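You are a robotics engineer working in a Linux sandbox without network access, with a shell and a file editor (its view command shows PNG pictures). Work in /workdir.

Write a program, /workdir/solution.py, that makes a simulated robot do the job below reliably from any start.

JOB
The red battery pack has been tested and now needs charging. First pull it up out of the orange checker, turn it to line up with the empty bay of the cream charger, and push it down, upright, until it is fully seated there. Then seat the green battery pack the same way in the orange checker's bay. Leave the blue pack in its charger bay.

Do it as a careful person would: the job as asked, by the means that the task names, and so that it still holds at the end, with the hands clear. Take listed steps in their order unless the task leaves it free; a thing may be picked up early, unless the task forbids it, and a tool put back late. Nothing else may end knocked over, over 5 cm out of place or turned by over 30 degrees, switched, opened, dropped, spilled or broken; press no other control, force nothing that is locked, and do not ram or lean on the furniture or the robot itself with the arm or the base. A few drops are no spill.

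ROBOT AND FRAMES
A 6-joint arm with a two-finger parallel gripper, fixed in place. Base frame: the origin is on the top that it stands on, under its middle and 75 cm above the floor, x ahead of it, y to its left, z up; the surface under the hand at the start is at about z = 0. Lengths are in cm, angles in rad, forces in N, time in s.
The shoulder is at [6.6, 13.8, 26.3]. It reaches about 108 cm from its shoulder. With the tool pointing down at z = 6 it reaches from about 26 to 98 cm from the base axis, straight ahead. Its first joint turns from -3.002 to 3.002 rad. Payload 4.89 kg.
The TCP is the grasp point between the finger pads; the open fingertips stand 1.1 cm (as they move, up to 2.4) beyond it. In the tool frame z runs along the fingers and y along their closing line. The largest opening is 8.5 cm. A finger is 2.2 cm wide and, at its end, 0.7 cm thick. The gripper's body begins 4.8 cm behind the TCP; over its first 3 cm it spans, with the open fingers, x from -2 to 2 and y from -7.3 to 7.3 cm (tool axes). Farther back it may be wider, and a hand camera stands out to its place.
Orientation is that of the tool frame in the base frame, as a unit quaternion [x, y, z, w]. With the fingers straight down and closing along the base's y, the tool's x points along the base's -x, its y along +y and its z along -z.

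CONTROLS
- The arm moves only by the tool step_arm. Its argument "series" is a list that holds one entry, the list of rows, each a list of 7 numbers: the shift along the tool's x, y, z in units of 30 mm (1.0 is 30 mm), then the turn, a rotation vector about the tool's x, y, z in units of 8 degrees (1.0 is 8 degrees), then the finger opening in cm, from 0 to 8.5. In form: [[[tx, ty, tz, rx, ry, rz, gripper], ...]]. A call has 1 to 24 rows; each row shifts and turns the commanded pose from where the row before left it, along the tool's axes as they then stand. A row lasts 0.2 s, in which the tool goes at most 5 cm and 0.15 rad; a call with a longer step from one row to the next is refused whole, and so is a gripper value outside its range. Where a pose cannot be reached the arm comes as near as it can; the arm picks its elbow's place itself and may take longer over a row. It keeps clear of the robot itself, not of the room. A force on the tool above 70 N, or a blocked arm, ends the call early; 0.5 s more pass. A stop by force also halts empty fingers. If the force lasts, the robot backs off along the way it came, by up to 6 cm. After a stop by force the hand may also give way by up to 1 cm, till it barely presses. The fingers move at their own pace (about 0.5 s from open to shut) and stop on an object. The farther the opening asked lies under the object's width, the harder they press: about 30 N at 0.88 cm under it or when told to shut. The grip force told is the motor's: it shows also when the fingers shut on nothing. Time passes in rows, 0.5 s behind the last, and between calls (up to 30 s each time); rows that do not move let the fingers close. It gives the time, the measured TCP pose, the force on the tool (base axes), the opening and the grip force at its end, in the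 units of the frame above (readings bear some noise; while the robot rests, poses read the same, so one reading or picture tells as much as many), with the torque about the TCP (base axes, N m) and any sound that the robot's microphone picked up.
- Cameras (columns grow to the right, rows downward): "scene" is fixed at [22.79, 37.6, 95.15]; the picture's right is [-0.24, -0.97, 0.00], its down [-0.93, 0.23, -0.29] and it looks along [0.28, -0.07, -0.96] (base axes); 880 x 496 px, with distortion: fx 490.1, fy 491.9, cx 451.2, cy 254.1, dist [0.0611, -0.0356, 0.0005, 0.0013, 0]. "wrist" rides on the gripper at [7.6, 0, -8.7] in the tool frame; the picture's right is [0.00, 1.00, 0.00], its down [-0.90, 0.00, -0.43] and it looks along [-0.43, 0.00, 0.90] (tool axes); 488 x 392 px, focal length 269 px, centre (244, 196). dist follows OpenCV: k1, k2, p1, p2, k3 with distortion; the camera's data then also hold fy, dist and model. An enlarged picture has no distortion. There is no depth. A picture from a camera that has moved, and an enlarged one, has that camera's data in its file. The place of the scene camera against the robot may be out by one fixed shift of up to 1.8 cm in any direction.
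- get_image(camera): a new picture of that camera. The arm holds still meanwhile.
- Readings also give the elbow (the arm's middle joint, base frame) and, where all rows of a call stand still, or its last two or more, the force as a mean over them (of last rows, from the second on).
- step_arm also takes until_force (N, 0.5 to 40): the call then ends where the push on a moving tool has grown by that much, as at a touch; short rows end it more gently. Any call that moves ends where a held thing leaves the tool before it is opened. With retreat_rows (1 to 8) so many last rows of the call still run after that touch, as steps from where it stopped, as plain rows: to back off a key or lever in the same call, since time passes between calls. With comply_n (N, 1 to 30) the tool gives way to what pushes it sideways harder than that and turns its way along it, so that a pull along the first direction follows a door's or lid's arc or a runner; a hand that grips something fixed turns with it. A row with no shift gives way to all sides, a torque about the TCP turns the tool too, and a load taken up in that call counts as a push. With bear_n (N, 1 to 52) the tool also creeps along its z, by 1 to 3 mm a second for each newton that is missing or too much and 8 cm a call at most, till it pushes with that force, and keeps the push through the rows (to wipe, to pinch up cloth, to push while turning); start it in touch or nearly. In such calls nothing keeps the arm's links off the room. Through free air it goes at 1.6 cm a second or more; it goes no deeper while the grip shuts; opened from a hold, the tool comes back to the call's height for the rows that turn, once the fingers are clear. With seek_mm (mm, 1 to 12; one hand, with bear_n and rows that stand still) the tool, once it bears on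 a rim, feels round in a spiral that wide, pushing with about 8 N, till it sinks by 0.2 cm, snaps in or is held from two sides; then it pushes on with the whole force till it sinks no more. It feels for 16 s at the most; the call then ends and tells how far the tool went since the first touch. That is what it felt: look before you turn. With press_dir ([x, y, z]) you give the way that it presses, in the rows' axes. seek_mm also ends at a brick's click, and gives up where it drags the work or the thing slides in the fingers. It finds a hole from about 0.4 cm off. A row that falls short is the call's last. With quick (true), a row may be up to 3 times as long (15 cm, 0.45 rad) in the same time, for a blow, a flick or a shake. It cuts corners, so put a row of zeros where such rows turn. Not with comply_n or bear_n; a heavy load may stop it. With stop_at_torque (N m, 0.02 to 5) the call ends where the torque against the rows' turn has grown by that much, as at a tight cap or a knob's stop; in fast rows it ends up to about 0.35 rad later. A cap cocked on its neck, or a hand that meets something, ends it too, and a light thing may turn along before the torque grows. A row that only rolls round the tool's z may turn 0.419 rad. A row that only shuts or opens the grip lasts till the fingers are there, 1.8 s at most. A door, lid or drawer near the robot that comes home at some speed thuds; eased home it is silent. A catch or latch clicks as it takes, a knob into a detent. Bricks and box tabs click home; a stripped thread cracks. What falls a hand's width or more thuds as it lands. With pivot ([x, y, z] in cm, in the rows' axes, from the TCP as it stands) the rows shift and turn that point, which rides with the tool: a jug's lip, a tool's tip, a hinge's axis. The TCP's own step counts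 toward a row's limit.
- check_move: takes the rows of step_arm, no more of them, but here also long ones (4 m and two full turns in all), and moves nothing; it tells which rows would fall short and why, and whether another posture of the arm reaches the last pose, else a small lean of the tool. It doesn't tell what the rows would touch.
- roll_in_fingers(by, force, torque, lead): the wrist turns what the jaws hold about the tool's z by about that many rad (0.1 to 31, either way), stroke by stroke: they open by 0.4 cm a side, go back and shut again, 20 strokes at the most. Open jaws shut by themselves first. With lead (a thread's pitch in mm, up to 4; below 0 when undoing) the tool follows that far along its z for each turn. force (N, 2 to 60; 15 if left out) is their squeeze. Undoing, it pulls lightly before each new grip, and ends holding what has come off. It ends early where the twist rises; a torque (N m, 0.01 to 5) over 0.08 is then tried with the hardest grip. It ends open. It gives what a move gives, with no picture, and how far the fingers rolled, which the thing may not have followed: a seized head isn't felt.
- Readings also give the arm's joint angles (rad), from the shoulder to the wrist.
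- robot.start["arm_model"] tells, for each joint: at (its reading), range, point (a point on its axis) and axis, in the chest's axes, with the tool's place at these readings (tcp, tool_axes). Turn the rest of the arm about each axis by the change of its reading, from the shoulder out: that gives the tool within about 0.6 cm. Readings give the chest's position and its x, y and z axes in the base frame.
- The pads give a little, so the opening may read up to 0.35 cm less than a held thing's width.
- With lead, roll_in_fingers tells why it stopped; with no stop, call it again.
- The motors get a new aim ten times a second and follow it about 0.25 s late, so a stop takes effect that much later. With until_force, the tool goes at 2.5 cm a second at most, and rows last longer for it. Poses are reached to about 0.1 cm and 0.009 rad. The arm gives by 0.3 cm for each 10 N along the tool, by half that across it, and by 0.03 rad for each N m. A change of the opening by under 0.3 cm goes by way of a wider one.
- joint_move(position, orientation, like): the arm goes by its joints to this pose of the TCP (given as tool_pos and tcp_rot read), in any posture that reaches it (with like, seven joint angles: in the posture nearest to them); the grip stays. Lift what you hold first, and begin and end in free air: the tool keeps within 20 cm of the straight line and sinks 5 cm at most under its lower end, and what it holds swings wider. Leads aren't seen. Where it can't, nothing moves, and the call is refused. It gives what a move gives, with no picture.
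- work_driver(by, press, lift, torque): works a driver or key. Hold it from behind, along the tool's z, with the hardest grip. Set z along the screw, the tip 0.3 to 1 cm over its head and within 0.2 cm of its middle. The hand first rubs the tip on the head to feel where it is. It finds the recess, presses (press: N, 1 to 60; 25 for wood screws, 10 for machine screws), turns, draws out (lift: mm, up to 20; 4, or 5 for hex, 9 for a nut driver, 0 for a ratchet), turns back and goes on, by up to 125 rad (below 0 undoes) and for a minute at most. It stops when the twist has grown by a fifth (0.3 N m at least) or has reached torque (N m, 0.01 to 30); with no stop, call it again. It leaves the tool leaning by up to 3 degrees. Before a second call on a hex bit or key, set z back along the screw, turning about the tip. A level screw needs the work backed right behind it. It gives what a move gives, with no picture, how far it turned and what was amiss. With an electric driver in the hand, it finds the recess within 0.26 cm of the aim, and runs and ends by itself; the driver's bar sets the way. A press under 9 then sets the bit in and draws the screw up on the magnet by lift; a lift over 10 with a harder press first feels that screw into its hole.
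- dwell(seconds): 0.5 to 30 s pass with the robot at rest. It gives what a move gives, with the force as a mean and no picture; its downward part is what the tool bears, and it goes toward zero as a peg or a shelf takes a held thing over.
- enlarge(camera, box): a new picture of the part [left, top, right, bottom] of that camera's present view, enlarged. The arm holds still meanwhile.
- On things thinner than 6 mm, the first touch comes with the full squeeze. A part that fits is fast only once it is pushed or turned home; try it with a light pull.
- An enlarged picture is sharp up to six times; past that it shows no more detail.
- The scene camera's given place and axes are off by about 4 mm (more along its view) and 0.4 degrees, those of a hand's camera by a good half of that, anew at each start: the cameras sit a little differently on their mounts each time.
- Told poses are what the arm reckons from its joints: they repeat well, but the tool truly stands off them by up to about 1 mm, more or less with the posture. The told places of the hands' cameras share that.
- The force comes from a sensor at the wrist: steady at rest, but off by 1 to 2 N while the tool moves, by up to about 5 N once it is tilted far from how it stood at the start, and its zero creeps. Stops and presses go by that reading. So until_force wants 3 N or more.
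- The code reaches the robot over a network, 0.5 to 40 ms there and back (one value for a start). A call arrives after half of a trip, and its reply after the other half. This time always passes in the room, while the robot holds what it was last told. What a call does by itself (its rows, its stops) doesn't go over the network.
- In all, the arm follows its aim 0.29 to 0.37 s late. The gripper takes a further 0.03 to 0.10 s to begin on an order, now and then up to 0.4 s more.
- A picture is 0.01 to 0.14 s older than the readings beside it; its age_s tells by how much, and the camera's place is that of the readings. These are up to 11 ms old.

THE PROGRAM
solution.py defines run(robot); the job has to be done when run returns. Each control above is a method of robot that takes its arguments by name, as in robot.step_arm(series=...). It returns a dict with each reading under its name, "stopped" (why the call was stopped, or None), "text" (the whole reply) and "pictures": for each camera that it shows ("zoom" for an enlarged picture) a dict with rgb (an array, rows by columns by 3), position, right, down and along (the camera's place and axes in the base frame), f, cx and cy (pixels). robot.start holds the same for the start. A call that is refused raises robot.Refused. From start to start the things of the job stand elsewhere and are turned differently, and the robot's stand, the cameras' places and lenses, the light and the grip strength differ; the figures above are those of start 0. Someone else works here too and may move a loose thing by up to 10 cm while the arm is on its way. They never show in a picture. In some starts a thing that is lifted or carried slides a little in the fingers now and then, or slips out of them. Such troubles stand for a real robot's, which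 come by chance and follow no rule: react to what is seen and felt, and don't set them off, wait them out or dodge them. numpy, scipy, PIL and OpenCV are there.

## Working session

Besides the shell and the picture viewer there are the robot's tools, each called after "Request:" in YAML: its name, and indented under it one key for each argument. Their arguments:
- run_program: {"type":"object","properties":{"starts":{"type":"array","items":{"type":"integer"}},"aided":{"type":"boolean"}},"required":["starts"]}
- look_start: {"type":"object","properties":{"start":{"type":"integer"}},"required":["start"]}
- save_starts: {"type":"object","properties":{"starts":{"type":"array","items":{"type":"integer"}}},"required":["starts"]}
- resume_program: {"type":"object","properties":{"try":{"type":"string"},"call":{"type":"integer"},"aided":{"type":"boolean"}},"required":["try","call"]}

Start 0 reads:
clock: 0.0
tool_pos: [46.0, 11.62, 34.97]
tcp_rot: [0.0, 1.0, 0.0, 0.0]
ft_force: [0.0, 0.0, 0.0]
moment: [0.0, 0.0, 0.0]
gripper_width: 8.52
gripper_force: 0.0
joint angles: [-0.045, -0.208, 0.0, 2.002, 1.794, 1.571, -0.045]
elbow: [-2.68, 1.1, 67.9]
chest position: [-0.0, -0.01, 26.3]
chest axes: [[1.0, 0.0, 0.0], [0.0, 1.0, 0.0], [0.0, 0.0, 1.0]]
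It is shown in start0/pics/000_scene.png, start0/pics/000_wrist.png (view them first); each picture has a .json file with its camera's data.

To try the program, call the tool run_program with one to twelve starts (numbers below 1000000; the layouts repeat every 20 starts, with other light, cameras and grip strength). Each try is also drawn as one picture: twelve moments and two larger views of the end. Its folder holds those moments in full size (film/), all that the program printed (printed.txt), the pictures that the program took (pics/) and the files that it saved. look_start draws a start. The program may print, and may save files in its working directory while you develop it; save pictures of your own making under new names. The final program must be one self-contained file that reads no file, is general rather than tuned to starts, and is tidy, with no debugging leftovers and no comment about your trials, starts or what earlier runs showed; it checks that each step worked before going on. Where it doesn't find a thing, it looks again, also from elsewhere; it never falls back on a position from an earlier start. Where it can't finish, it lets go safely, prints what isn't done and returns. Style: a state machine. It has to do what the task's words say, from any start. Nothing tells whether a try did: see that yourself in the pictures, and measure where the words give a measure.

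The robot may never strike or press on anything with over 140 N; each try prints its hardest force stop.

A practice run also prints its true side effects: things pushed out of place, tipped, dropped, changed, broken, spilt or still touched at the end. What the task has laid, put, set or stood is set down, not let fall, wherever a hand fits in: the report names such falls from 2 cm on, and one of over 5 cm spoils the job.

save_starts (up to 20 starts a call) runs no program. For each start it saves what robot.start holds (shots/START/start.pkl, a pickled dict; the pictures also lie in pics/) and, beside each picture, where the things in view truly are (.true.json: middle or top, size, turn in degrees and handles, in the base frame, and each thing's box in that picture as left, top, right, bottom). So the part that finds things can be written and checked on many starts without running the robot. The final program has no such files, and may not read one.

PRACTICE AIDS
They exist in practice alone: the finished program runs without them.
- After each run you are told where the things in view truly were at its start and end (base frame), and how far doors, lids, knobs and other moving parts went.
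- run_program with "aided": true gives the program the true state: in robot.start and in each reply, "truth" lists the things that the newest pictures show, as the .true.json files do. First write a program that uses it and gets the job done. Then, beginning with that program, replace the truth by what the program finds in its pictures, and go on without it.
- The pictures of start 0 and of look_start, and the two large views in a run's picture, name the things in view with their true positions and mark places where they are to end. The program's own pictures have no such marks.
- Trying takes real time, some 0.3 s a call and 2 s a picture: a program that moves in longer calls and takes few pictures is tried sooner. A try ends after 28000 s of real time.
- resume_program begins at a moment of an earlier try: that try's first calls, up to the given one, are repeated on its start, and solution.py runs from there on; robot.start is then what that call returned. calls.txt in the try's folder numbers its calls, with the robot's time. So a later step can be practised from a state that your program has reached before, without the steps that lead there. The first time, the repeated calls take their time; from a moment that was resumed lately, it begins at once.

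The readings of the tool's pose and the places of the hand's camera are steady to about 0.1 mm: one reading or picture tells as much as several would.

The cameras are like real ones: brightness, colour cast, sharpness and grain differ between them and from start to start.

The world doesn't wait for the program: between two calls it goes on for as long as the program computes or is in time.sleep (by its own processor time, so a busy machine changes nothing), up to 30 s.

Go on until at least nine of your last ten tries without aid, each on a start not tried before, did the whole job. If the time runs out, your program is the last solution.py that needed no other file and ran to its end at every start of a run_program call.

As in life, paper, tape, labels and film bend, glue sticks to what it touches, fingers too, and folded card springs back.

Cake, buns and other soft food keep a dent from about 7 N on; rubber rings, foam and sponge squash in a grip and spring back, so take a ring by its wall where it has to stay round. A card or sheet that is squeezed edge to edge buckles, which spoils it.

```bash
cd /workdir; ls -laR . | head -50; cat start0/pics/*.json
```

```text
.:
total 16
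drwxr-xr-x  4 agent agent 4096 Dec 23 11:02 .
drwxr-xr-x 22 root  root  4096 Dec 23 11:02 ..
drwxr-xr-x  2 agent agent 4096 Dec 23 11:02 pics
drwxr-xr-x  3 agent agent 4096 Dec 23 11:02 start0

./pics:
total 8
drwxr-xr-x 2 agent agent 4096 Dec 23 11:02 .
drwxr-xr-x 4 agent agent 4096 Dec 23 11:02 ..

./start0:
total 12
drwxr-xr-x 3 agent agent 4096 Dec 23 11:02 .
drwxr-xr-x 4 agent agent 4096 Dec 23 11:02 ..
drwxr-xr-x 2 agent agent 4096 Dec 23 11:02 pics

./start0/pics:
total 1088
drwxr-xr-x 2 agent agent   4096 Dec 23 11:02 .
drwxr-xr-x 3 agent agent   4096 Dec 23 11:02 ..
-rw-r--r-- 1 agent agent    273 Jan  1  1970 000_scene.json
-rw-r--r-- 1 agent agent 743483 Jan  1  1970 000_scene.png
-rw-r--r-- 1 agent agent    193 Jan  1  1970 000_wrist.json
-rw-r--r-- 1 agent agent 348759 Jan  1  1970 000_wrist.png
{"position": [22.79, 37.6, 95.15], "right": [-0.2406, -0.9706, 0.0], "down": [-0.9283, 0.2301, -0.2921], "along": [0.2835, -0.0703, -0.9564], "f": 490.1, "cx": 451.2, "cy": 254.1, "fy": 491.9, "dist": [0.0611, -0.0356, 0.0005, 0.0013, 0], "model": "radial", "age_s": 0.115}{"position": [38.42, 11.58, 43.7], "right": [-0.0018, 1.0, -0.0011], "down": [0.9033, 0.0021, 0.4291], "along": [0.4291, -0.0003, -0.9033], "f": 268.6, "cx": 244.0, "cy": 196.0, "age_s": 0.014}
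```

View /workdir/start0/pics/000_scene.png

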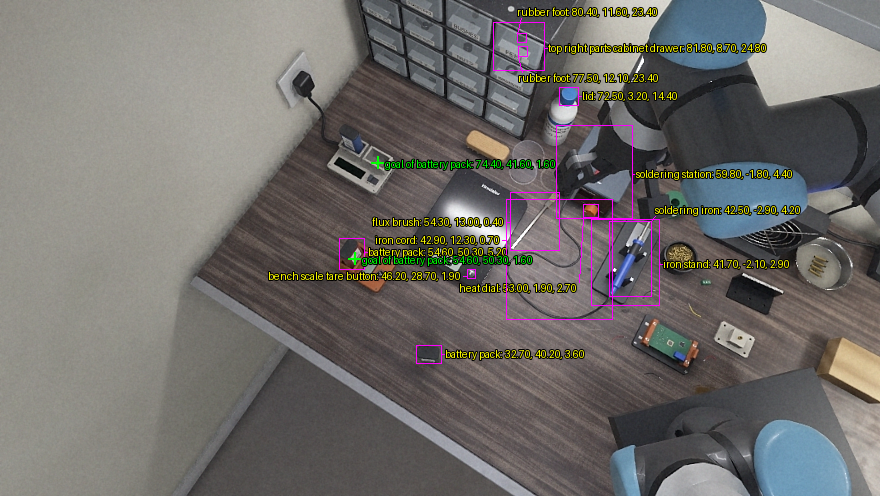

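View /workdir/start0/pics/000_wrist.png

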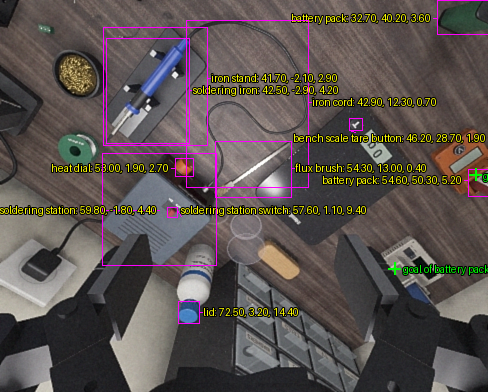

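Request:
save_starts:
  starts: [0,1,2,3,4,5,6,7,8,9,10,11,12,13,14,15,16,17,18,19]

```text
shots/0: start.pkl, pics/000_scene.true.json, pics/000_wrist.true.json
shots/1: start.pkl, pics/000_scene.true.json, pics/000_wrist.true.json
shots/2: start.pkl, pics/000_scene.true.json, pics/000_wrist.true.json
shots/3: start.pkl, pics/000_scene.true.json, pics/000_wrist.true.json
shots/4: start.pkl, pics/000_scene.true.json, pics/000_wrist.true.json
shots/5: start.pkl, pics/000_scene.true.json, pics/000_wrist.true.json
shots/6: start.pkl, pics/000_scene.true.json, pics/000_wrist.true.json
shots/7: start.pkl, pics/000_scene.true.json, pics/000_wrist.true.json
shots/8: start.pkl, pics/000_scene.true.json, pics/000_wrist.true.json
shots/9: start.pkl, pics/000_scene.true.json, pics/000_wrist.true.json
shots/10: start.pkl, pics/000_scene.true.json, pics/000_wrist.true.json
shots/11: start.pkl, pics/000_scene.true.json, pics/000_wrist.true.json
shots/12: start.pkl, pics/000_scene.true.json, pics/000_wrist.true.json
shots/13: start.pkl, pics/000_scene.true.json, pics/000_wrist.true.json
shots/14: start.pkl, pics/000_scene.true.json, pics/000_wrist.true.json
shots/15: start.pkl, pics/000_scene.true.json, pics/000_wrist.true.json
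shots/16: start.pkl, pics/000_scene.true.json, pics/000_wrist.true.json
shots/17: start.pkl, pics/000_scene.true.json, pics/000_wrist.true.json
shots/18: start.pkl, pics/000_scene.true.json, pics/000_wrist.true.json
shots/19: start.pkl, pics/000_scene.true.json, pics/000_wrist.true.json
```

```bash
cd /workdir; ls -R shots | head -30; ls pics | head; nproc; free -g; python3 -c "import cv2, numpy, scipy; print(cv2.__version__, numpy.__version__, scipy.__version__)"; python3 --version
```

```text
shots:
0
1
10
11
12
13
14
15
16
17
18
19
2
3
4
5
6
7
8
9

shots/0:
pics
start.pkl

shots/0/pics:
000_scene.json
000_scene.png
000_scene.true.json
2
               total        used        free      shared  buff/cache   available
Mem:               3           0           3           0           0           3
Swap:              0           0           0
4.12.0 2.3.5 1.16.1
Python 3.13.15
```

```bash
cd /workdir; cat shots/0/pics/000_scene.true.json; echo; python3 -c "
import pickle
d=pickle.load(open('shots/0/start.pkl','rb'))
for k,v in d.items():
    if k=='pictures':
        for c,p in v.items():
            print(c,{kk:(vv if kk!='rgb' else vv.shape) for kk,vv in p.items()})
    else: print(k,v)
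"
```

```text
{"time_s": 0.0, "things": [{"name": "battery pack", "centre": [54.6, 50.3, 5.2], "size": [4.0, 2.2, 7.2], "yaw": -45.0, "tilt": 0, "foot_top_z": [1.6, 8.8], "box": [339, 238, 364, 269]}, {"name": "second charger bay", "top": [74.4, 41.6, 1.6], "size": [4.5, 2.7], "yaw": -135.0}, {"name": "battery pack", "centre": [32.7, 40.2, 3.6], "size": [4.0, 2.2, 7.2], "yaw": -109.0, "tilt": 0, "foot_top_z": [0.0, 7.2], "box": [416, 345, 441, 363]}, {"name": "checker bay", "top": [54.6, 50.3, 1.6], "size": [4.5, 2.7], "yaw": -45.0}, {"name": "soldering station switch", "centre": [57.6, 1.1, 9.4], "handles": [[57.6, 1.1, 9.5]], "moves": "slides", "axis": [-0.71, -0.71, 0.0], "now": 0.0, "shut_open": [0.0, 1.0]}, {"name": "rubber foot", "centre": [77.5, 12.1, 23.4], "size": [1.6, 1.6, 0.6], "yaw": -150.0, "tilt": 0, "foot_top_z": [23.1, 23.7], "box": [518, 46, 527, 56]}, {"name": "soldering iron", "centre": [42.5, -2.9, 4.2], "size": [1.6, 17.4, 1.6], "yaw": -135.0, "tilt": 0, "foot_top_z": [3.4, 5.0], "box": [609, 221, 651, 296]}, {"name": "heat dial", "centre": [53.0, 1.9, 2.7], "handles": [[52.9, 2.0, 2.7]], "moves": "turns", "axis": [0.71, -0.71, 0.0], "pivot": [53.5, 1.3, 2.7], "now": 0.0, "shut_open": [0.0, 180.0], "box": [583, 204, 598, 217]}, {"name": "iron cord", "centre": [42.9, 12.3, 0.7], "corners": [[56.6, 5.7, 2.4], [46.8, 20.6, 0.2], [36.1, 17.3, 0.2], [35.4, 4.2, 4.2]], "top_z": 4.2, "box": [506, 199, 612, 319]}, {"name": "lid", "centre": [72.5, 3.2, 14.4], "size": [3.0, 3.0, 1.6], "yaw": -135.0, "tilt": 0, "foot_top_z": [13.6, 15.2], "box": [559, 87, 578, 105]}, {"name": "flux brush", "centre": [54.3, 13.0, 0.4], "size": [15.6, 1.3, 0.8], "yaw": -53.0, "tilt": 0, "foot_top_z": [-0.1, 0.8], "box": [510, 192, 559, 250]}, {"name": "soldering station", "centre":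 [59.8, -1.8, 4.4], "size": [11.6, 13.0, 8.8], "yaw": -135.0, "tilt": 0, "foot_top_z": [0.0, 8.8], "box": [556, 125, 632, 218]}, {"name": "rubber foot", "centre": [80.4, 11.6, 23.4], "size": [1.6, 1.6, 0.6], "yaw": -138.0, "tilt": 0, "foot_top_z": [23.1, 23.7], "box": [517, 33, 526, 42]}, {"name": "iron stand", "centre": [41.7, -2.1, 2.9], "size": [7.2, 17.0, 5.8], "yaw": -135.0, "tilt": 0, "foot_top_z": [0.0, 5.8], "box": [591, 219, 659, 305]}, {"name": "bench scale tare button", "centre": [46.2, 28.7, 1.9], "handles": [[46.2, 28.7, 2.1]], "moves": "slides", "axis": [0.0, 0.0, -1.0], "now": -0.0, "shut_open": [0.0, 0.2], "box": [467, 269, 475, 278]}, {"name": "top right parts cabinet drawer", "centre": [81.8, 8.7, 24.8], "handles": [[75.9, 14.5, 26.3]], "moves": "slides", "axis": [-0.71, 0.71, 0.0], "now": 0.0, "shut_open": [0.0, 12.5], "box": [493, 22, 544, 70]}]}
stopped None
text clock: 0.0
tool_pos: [46.0, 11.62, 34.97]
tcp_rot: [0.0, 1.0, 0.0, 0.0]
ft_force: [0.0, 0.0, 0.0]
moment: [0.0, 0.0, 0.0]
gripper_width: 8.52
gripper_force: 0.0
joint angles: [-0.045, -0.208, 0.0, 2.002, 1.794, 1.571, -0.045]
elbow: [-2.68, 1.1, 67.9]
chest position: [-0.0, -0.01, 26.3]
chest axes: [[1.0, 0.0, 0.0], [0.0, 1.0, 0.0], [0.0, 0.0, 1.0]]
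clock 0.0
tool_pos [46.0, 11.62, 34.97]
tcp_rot [0.0, 1.0, 0.0, 0.0]
ft_force [0.0, 0.0, 0.0]
moment [0.0, 0.0, 0.0]
gripper_width 8.52
gripper_force 0.0
joint angles [-0.045, -0.208, 0.0, 2.002, 1.794, 1.571, -0.045]
elbow [-2.68, 1.1, 67.9]
chest position [-0.0, -0.01, 26.3]
chest axes [[1.0, 0.0, 0.0], [0.0, 1.0, 0.0], [0.0, 0.0, 1.0]]
scene {'position': array([22.79, 37.6 , 95.15]), 'right': array([-0.2406, -0.9706,  0.    ]), 'down': array([-0.9283,  0.2301, -0.2921]), 'along': array([ 0.2835, -0.0703, -0.9564]), 'f': 490.1, 'cx': 451.2, 'cy': 254.1, 'fy': 491.9, 'dist': array([ 0.0611, -0.0356,  0.0005,  0.0013,  0.    ]), 'model': 'radial', 'age_s': 0.115, 'rgb': (496, 880, 3)}
wrist {'position': array([38.42, 11.58, 43.7 ]), 'right': array([-0.0018,  1.    , -0.0011]), 'down': array([0.9033, 0.0021, 0.4291]), 'along': array([ 4.291e-01, -3.000e-04, -9.033e-01]), 'f': 268.6, 'cx': 244.0, 'cy': 196.0, 'age_s': 0.014, 'rgb': (392, 488, 3)}
arm_model {'at': [-0.04485, -0.20822, 0.0, 2.00259, 1.79437, 1.5708, -0.04485], 'range': [[-2.96706, 2.96706], [-1.65806, 1.95477], [0.0, 0.0], [0.03491, 2.86234], [-1.15192, 4.76475], [-2.96706, 2.96706], [-3.05433, 3.05433]], 'point': [[6.0, 0.0, 0.0], [6.62, 13.79, 0.0], [6.62, 13.79, 0.0], [-2.75, 1.09, 41.59], [35.44, -0.62, 32.9], [36.01, 12.07, 32.9], [46.0, 11.62, 22.9]], 'axis': [[0.0, 0.0, 1.0], [0.0448, 0.999, 0.0], [0.0, 0.0, 0.0], [0.0448, 0.999, 0.0], [-0.0448, -0.999, 0.0], [-0.999, 0.0448, 0.0], [0.0, -0.0001, -1.0]], 'slides': [False, False, False, False, False, False, False], 'tcp': [46.0, 11.62, 8.69], 'tool_axes': [[-1.0, 0.0, 0.0], [0.0, 1.0, -0.0001], [0.0, -0.0001, -1.0]]}
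```

View /workdir/shots/0/pics/000_scene.png

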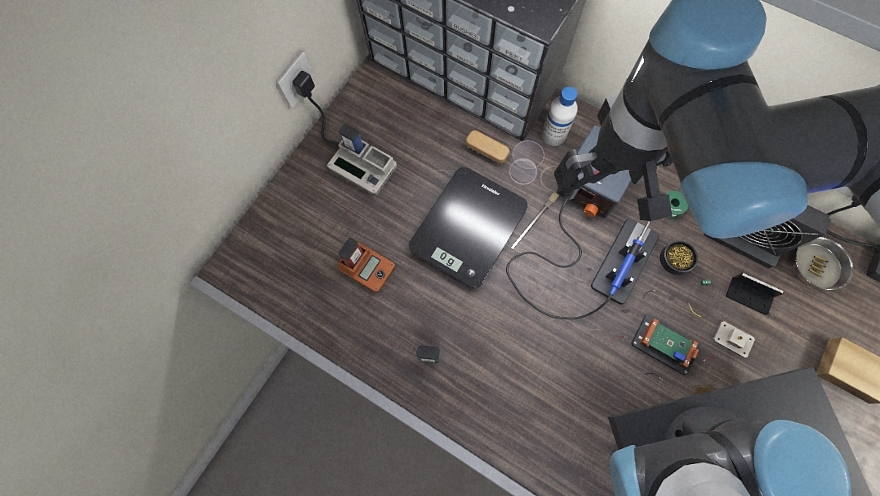

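```bash
cd /workdir; mkdir -p dev; cat > dev/tab.py <<'E'
import json,pickle,numpy as np,sys,os
for s in sorted(map(int,os.listdir('shots'))):
    d=pickle.load(open(f'shots/{s}/start.pkl','rb'))
    t=json.load(open(f'shots/{s}/pics/000_scene.true.json'))['things']
    print(s,'tool',d['tool_pos'],d['tcp_rot'],'cam',d['pictures']['scene']['position'],d['pictures']['scene']['f'],d['pictures']['wrist']['f'], d['chest position'])
    for x in t:
        if 'batt' in x['name'] or 'bay' in x['name']:
            print('    ',x['name'],x.get('centre',x.get('top')),x['size'],x['yaw'],x.get('foot_top_z'),x.get('box'))
E
python3 dev/tab.py
python3 -c "
import cv2,numpy as np
for k in range(5):
    ims=[cv2.imread(f'shots/{s}/pics/000_scene.png') for s in range(4*k,4*k+4)]
    cv2.imwrite(f'dev/m{k}.png',np.vstack([np.hstack(ims[:2]),np.hstack(ims[2:])]))
"
```

```text
0 tool [46.0, 11.62, 34.97] [0.0, 1.0, 0.0, 0.0] cam [22.79 37.6  95.15] 490.1 268.6 [-0.0, -0.01, 26.3]
     battery pack [54.6, 50.3, 5.2] [4.0, 2.2, 7.2] -45.0 [1.6, 8.8] [339, 238, 364, 269]
     second charger bay [74.4, 41.6, 1.6] [4.5, 2.7] -135.0 None None
     battery pack [32.7, 40.2, 3.6] [4.0, 2.2, 7.2] -109.0 [0.0, 7.2] [416, 345, 441, 363]
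     checker bay [54.6, 50.3, 1.6] [4.5, 2.7] -45.0 None None
1 tool [29.24, 35.6, 29.78] [0.0, 1.0, 0.0, 0.0] cam [ 3.47 34.89 98.32] 395.9 268.6 [-0.01, -0.01, 26.3]
     battery pack [8.0, 74.2, 5.2] [4.0, 2.2, 7.2] 0.0 [1.6, 8.8] [424, 185, 441, 205]
     second charger bay [28.2, 82.0, 1.6] [4.5, 2.7] -90.0 None None
     battery pack [3.4, 44.8, 3.6] [4.0, 2.2, 7.2] -6.0 [0.0, 7.2] [435, 306, 452, 319]
     checker bay [8.0, 74.2, 1.6] [4.5, 2.7] 0.0 None None
2 tool [9.6, 54.54, 35.25] [0.0, 1.0, 0.0, 0.0] cam [-2.49 78.65 96.39] 645.1 268.6 [0.02, 0.0, 26.3]
     battery pack [8.0, 79.2, 5.2] [4.0, 2.2, 7.2] 0.0 [1.6, 8.8] [373, 425, 406, 458]
     second charger bay [28.2, 87.0, 1.6] [4.5, 2.7] -90.0 None None
     battery pack [10.3, 45.4, 3.6] [4.0, 2.2, 7.2] 133.0 [0.0, 7.2] [530, 244, 551, 285]
     checker bay [8.0, 79.2, 1.6] [4.5, 2.7] 0.0 None None
3 tool [46.12, 29.92, 32.26] [0.0, 1.0, 0.0, 0.0] cam [11.22 -5.68 99.09] 664.6 268.6 [0.01, -0.01, 26.3]
     battery pack [64.2, -3.0, 5.2] [4.0, 2.2, 7.2] -90.0 [1.6, 8.8] [483, 221, 511, 252]
     second charger bay [72.0, -23.2, 1.6] [4.5, 2.7] 180.0 None None
     battery pack [36.9, 3.8, 3.6] [4.0, 2.2, 7.2] -9.0 [0.0, 7.2] [408, 374, 431, 416]
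     checker bay [64.2, -3.0, 1.6] [4.5, 2.7] -90.0 None None
4 tool [47.34, -3.58, 33.85] [0.0, 1.0, 0.0, 0.001] cam [27.28 32.06 98.14] 473.0 268.6 [-0.0, 0.0, 26.29]
     battery pack [65.2, 53.9, 5.2] [4.0, 2.2, 7.2] -45.0 [1.6, 8.8] [392, 204, 414, 230]
     second charger bay [85.0, 45.1, 1.6] [4.5, 2.7] -135.0 None None
     battery pack [43.9, 47.3, 3.6] [4.0, 2.2, 7.2] -77.0 [0.0, 7.2] [391, 311, 414, 330]
     checker bay [65.2, 53.9, 1.6] [4.5, 2.7] -45.0 None None
5 tool [19.0, 47.32, 27.21] [0.0, 1.0, 0.0, 0.0] cam [78.93 40.6  90.41] 494.5 268.6 [-0.0, -0.01, 26.28]
     battery pack [58.1, 53.9, 5.2] [4.0, 2.2, 7.2] -45.0 [1.6, 8.8] [500, 310, 525, 342]
     second charger bay [77.9, 45.1, 1.6] [4.5, 2.7] -135.0 None None
     battery pack [40.0, 59.4, 3.6] [4.0, 2.2, 7.2] 11.0 [0.0, 7.2] [515, 218, 536, 252]
     checker bay [58.1, 53.9, 1.6] [4.5, 2.7] -45.0 None None
6 tool [42.17, -27.64, 33.53] [0.0, 1.0, -0.001, 0.0] cam [30.73 -1.72 90.6 ] 545.5 268.6 [-0.02, -0.01, 26.31]
     battery pack [69.2, -8.0, 5.2] [4.0, 2.2, 7.2] -90.0 [1.6, 8.8] [433, 216, 458, 244]
     second charger bay [77.0, -28.2, 1.6] [4.5, 2.7] -180.0 None None
     battery pack [60.5, 9.4, 3.6] [4.0, 2.2, 7.2] 13.0 [0.0, 7.2] [341, 283, 367, 319]
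     checker bay [69.2, -8.0, 1.6] [4.5, 2.7] -90.0 None None
7 tool [25.34, 45.59, 28.23] [0.0, 1.0, 0.0, 0.0] cam [-3.74 65.13 89.9 ] 664.6 268.6 [0.02, 0.0, 26.3]
     battery pack [3.0, 79.2, 5.2] [4.0, 2.2, 7.2] 0.0 [1.6, 8.8] [327, 357, 354, 395]
     second charger bay [23.2, 87.0, 1.6] [4.5, 2.7] -90.0 None None
     battery pack [10.7, 77.0, 3.6] [4.0, 2.2, 7.2] -88.0 [0.0, 7.2] [345, 305, 383, 331]
8 tool [14.73, 48.56, 26.81] [0.0, 1.0, 0.0, 0.0] cam [27.26  6.49 93.96] 664.6 268.6 [0.01, -0.01, 26.29]
     battery pack [51.1, 39.7, 5.2] [4.0, 2.2, 7.2] -45.0 [1.6, 8.8] [452, 217, 480, 250]
     second charger bay [70.9, 31.0, 1.6] [4.5, 2.7] -135.0 None None
     battery pack [35.9, 39.7, 3.6] [4.0, 2.2, 7.2] 69.0 [0.0, 7.2] [366, 270, 390, 313]
     checker bay [51.1, 39.7, 1.6] [4.5, 2.7] -45.0 None None
9 tool [-8.71, 55.47, 28.88] [0.0, 1.0, 0.001, 0.001] cam [ -0.25  75.5  100.3 ] 664.6 268.6 [0.0, 0.0, 26.28]
     battery pack [8.0, 84.2, 5.2] [4.0, 2.2, 7.2] 0.0 [1.6, 8.8] [372, 317, 394, 350]
     second charger bay [28.2, 92.0, 1.6] [4.5, 2.7] -90.0 None None
     battery pack [10.6, 55.8, 3.6] [4.0, 2.2, 7.2] 67.0 [0.0, 7.2] [557, 287, 594, 313]
     checker bay [8.0, 84.2, 1.6] [4.5, 2.7] 0.0 None None
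10 tool [4.92, 59.93, 33.25] [0.001, 1.0, 0.0, 0.0] cam [-29.62  72.03 126.42] 664.6 268.6 [0.01, -0.01, 26.29]
     battery pack [8.0, 74.2, 5.2] [4.0, 2.2, 7.2] 0.0 [1.6, 8.8] [343, 298, 365, 328]
     second charger bay [28.2, 82.0, 1.6] [4.5, 2.7] -90.0 None None
     battery pack [0.6, 45.0, 3.6] [4.0, 2.2, 7.2] 175.0 [0.0, 7.2] [499, 269, 517, 301]
     checker bay [8.0, 74.2, 1.6] [4.5, 2.7] 0.0 None None
11 tool [53.33, 19.5, 34.44] [-0.001, 1.0, 0.0, 0.0] cam [ 34.35  28.05 102.15] 664.6 268.6 [0.01, -0.01, 26.31]
     battery pack [54.6, 43.3, 5.2] [4.0, 2.2, 7.2] -45.0 [1.6, 8.8] [267, 321, 294, 350]
     second charger bay [74.4, 34.5, 1.6] [4.5, 2.7] -135.0 None None
     battery pack [32.6, 14.9, 3.6] [4.0, 2.2, 7.2] 176.0 [0.0, 7.2] [507, 271, 538, 301]
     checker bay [54.6, 43.3, 1.6] [4.5, 2.7] -45.0 None None
12 tool [12.5, 53.94, 34.99] [0.0, 1.0, 0.0, 0.0] cam [-9.77 43.88 91.93] 474.4 268.6 [-0.0, 0.02, 26.31]
     battery pack [8.0, 84.2, 5.2] [4.0, 2.2, 7.2] 0.0 [1.6, 8.8] [358, 227, 382, 258]
     second charger bay [28.2, 92.0, 1.6] [4.5, 2.7] -90.0 None None
     battery pack [4.2, 59.6, 3.6] [4.0, 2.2, 7.2] -73.0 [0.0, 7.2] [433, 328, 455, 354]
     checker bay [8.0, 84.2, 1.6] [4.5, 2.7] 0.0 None None
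13 tool [-17.03, 62.13, 30.34] [0.0, 1.0, 0.0, -0.001] cam [ 10.49  79.9  100.65] 442.7 268.6 [-0.02, 0.01, 26.29]
     battery pack [8.0, 84.2, 5.2] [4.0, 2.2, 7.2] 0.0 [1.6, 8.8] [456, 326, 477, 343]
     second charger bay [28.2, 92.0, 1.6] [4.5, 2.7] -90.0 None None
     battery pack [10.9, 60.5, 3.6] [4.0, 2.2, 7.2] 67.0 [0.0, 7.2] [402, 231, 415, 254]
14 tool [-29.56, 47.6, 34.57] [-0.001, 1.0, 0.002, 0.001] cam [-7.98 59.55 98.24] 533.0 268.6 [0.01, -0.01, 26.31]
     battery pack [8.0, 59.2, 5.2] [4.0, 2.2, 7.2] 0.0 [1.6, 8.8] [398, 224, 419, 253]
     second charger bay [28.2, 67.0, 1.6] [4.5, 2.7] -90.0 None None
     battery pack [7.0, 66.2, 3.6] [4.0, 2.2, 7.2] 130.0 [0.0, 7.2] [364, 248, 387, 274]
     checker bay [8.0, 59.2, 1.6] [4.5, 2.7] 0.0 None None
15 tool [-21.76, 39.1, 34.33] [0.0, 1.0, 0.0, 0.0] cam [-12.54  73.92  98.93] 664.6 268.6 [-0.0, 0.0, 26.31]
     battery pack [8.0, 79.2, 5.2] [4.0, 2.2, 7.2] 0.0 [1.6, 8.8] [325, 334, 358, 370]
     second charger bay [28.2, 87.0, 1.6] [4.5, 2.7] -90.0 None None
     battery pack [-0.7, 61.5, 3.6] [4.0, 2.2, 7.2] -77.0 [0.0, 7.2] [464, 312, 492, 347]
     checker bay [8.0, 79.2, 1.6] [4.5, 2.7] 0.0 None None
16 tool [51.15, -6.15, 29.4] [-0.003, 1.0, 0.0, 0.0] cam [56.14 12.36 93.8 ] 597.5 268.6 [-0.0, 0.0, 26.31]
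     battery pack [79.2, -8.0, 5.2] [4.0, 2.2, 7.2] -90.0 [1.6, 8.8] [318, 282, 344, 318]
     second charger bay [87.0, -28.2, 1.6] [4.5, 2.7] -180.0 None None
     battery pack [62.1, 5.1, 3.6] [4.0, 2.2, 7.2] -93.0 [0.0, 7.2] [413, 390, 434, 423]
     checker bay [79.2, -8.0, 1.6] [4.5, 2.7] -90.0 None None
17 tool [47.44, -29.85, 29.97] [0.0, 1.0, 0.0, 0.0] cam [ 37.64  -0.27 102.49] 579.3 268.6 [-0.01, 0.01, 26.3]
     battery pack [69.2, -3.0, 5.2] [4.0, 2.2, 7.2] -90.0 [1.6, 8.8] [368, 217, 396, 245]
     second charger bay [77.0, -23.2, 1.6] [4.5, 2.7] -180.0 None None
     battery pack [34.4, 3.8, 3.6] [4.0, 2.2, 7.2] 78.0 [0.0, 7.2] [419, 427, 445, 446]
     checker bay [69.2, -3.0, 1.6] [4.5, 2.7] -90.0 None None
18 tool [33.08, 45.28, 33.8] [0.001, 1.0, 0.0, 0.0] cam [-4.43 56.34 90.14] 664.6 268.6 [0.01, 0.0, 26.3]
     battery pack [8.0, 69.2, 5.2] [4.0, 2.2, 7.2] 0.0 [1.6, 8.8] [323, 389, 352, 429]
     second charger bay [28.2, 77.0, 1.6] [4.5, 2.7] -90.0 None None
     battery pack [9.0, 54.9, 3.6] [4.0, 2.2, 7.2] 2.0 [0.0, 7.2] [438, 365, 459, 406]
19 tool [5.71, -44.98, 30.86] [0.0, 1.0, 0.0, 0.0] cam [ 29.15 -57.46  90.61] 518.6 268.6 [0.02, 0.0, 26.32]
     battery pack [36.2, -47.5, 5.2] [4.0, 2.2, 7.2] -135.0 [1.6, 8.8] [493, 299, 522, 324]
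     second charger bay [27.4, -67.3, 1.6] [4.5, 2.7] 135.0 None None
     battery pack [45.3, -39.3, 3.6] [4.0, 2.2, 7.2] -126.0 [0.0, 7.2] [551, 260, 582, 288]
     checker bay [36.2, -47.5, 1.6] [4.5, 2.7] -135.0 None None
```

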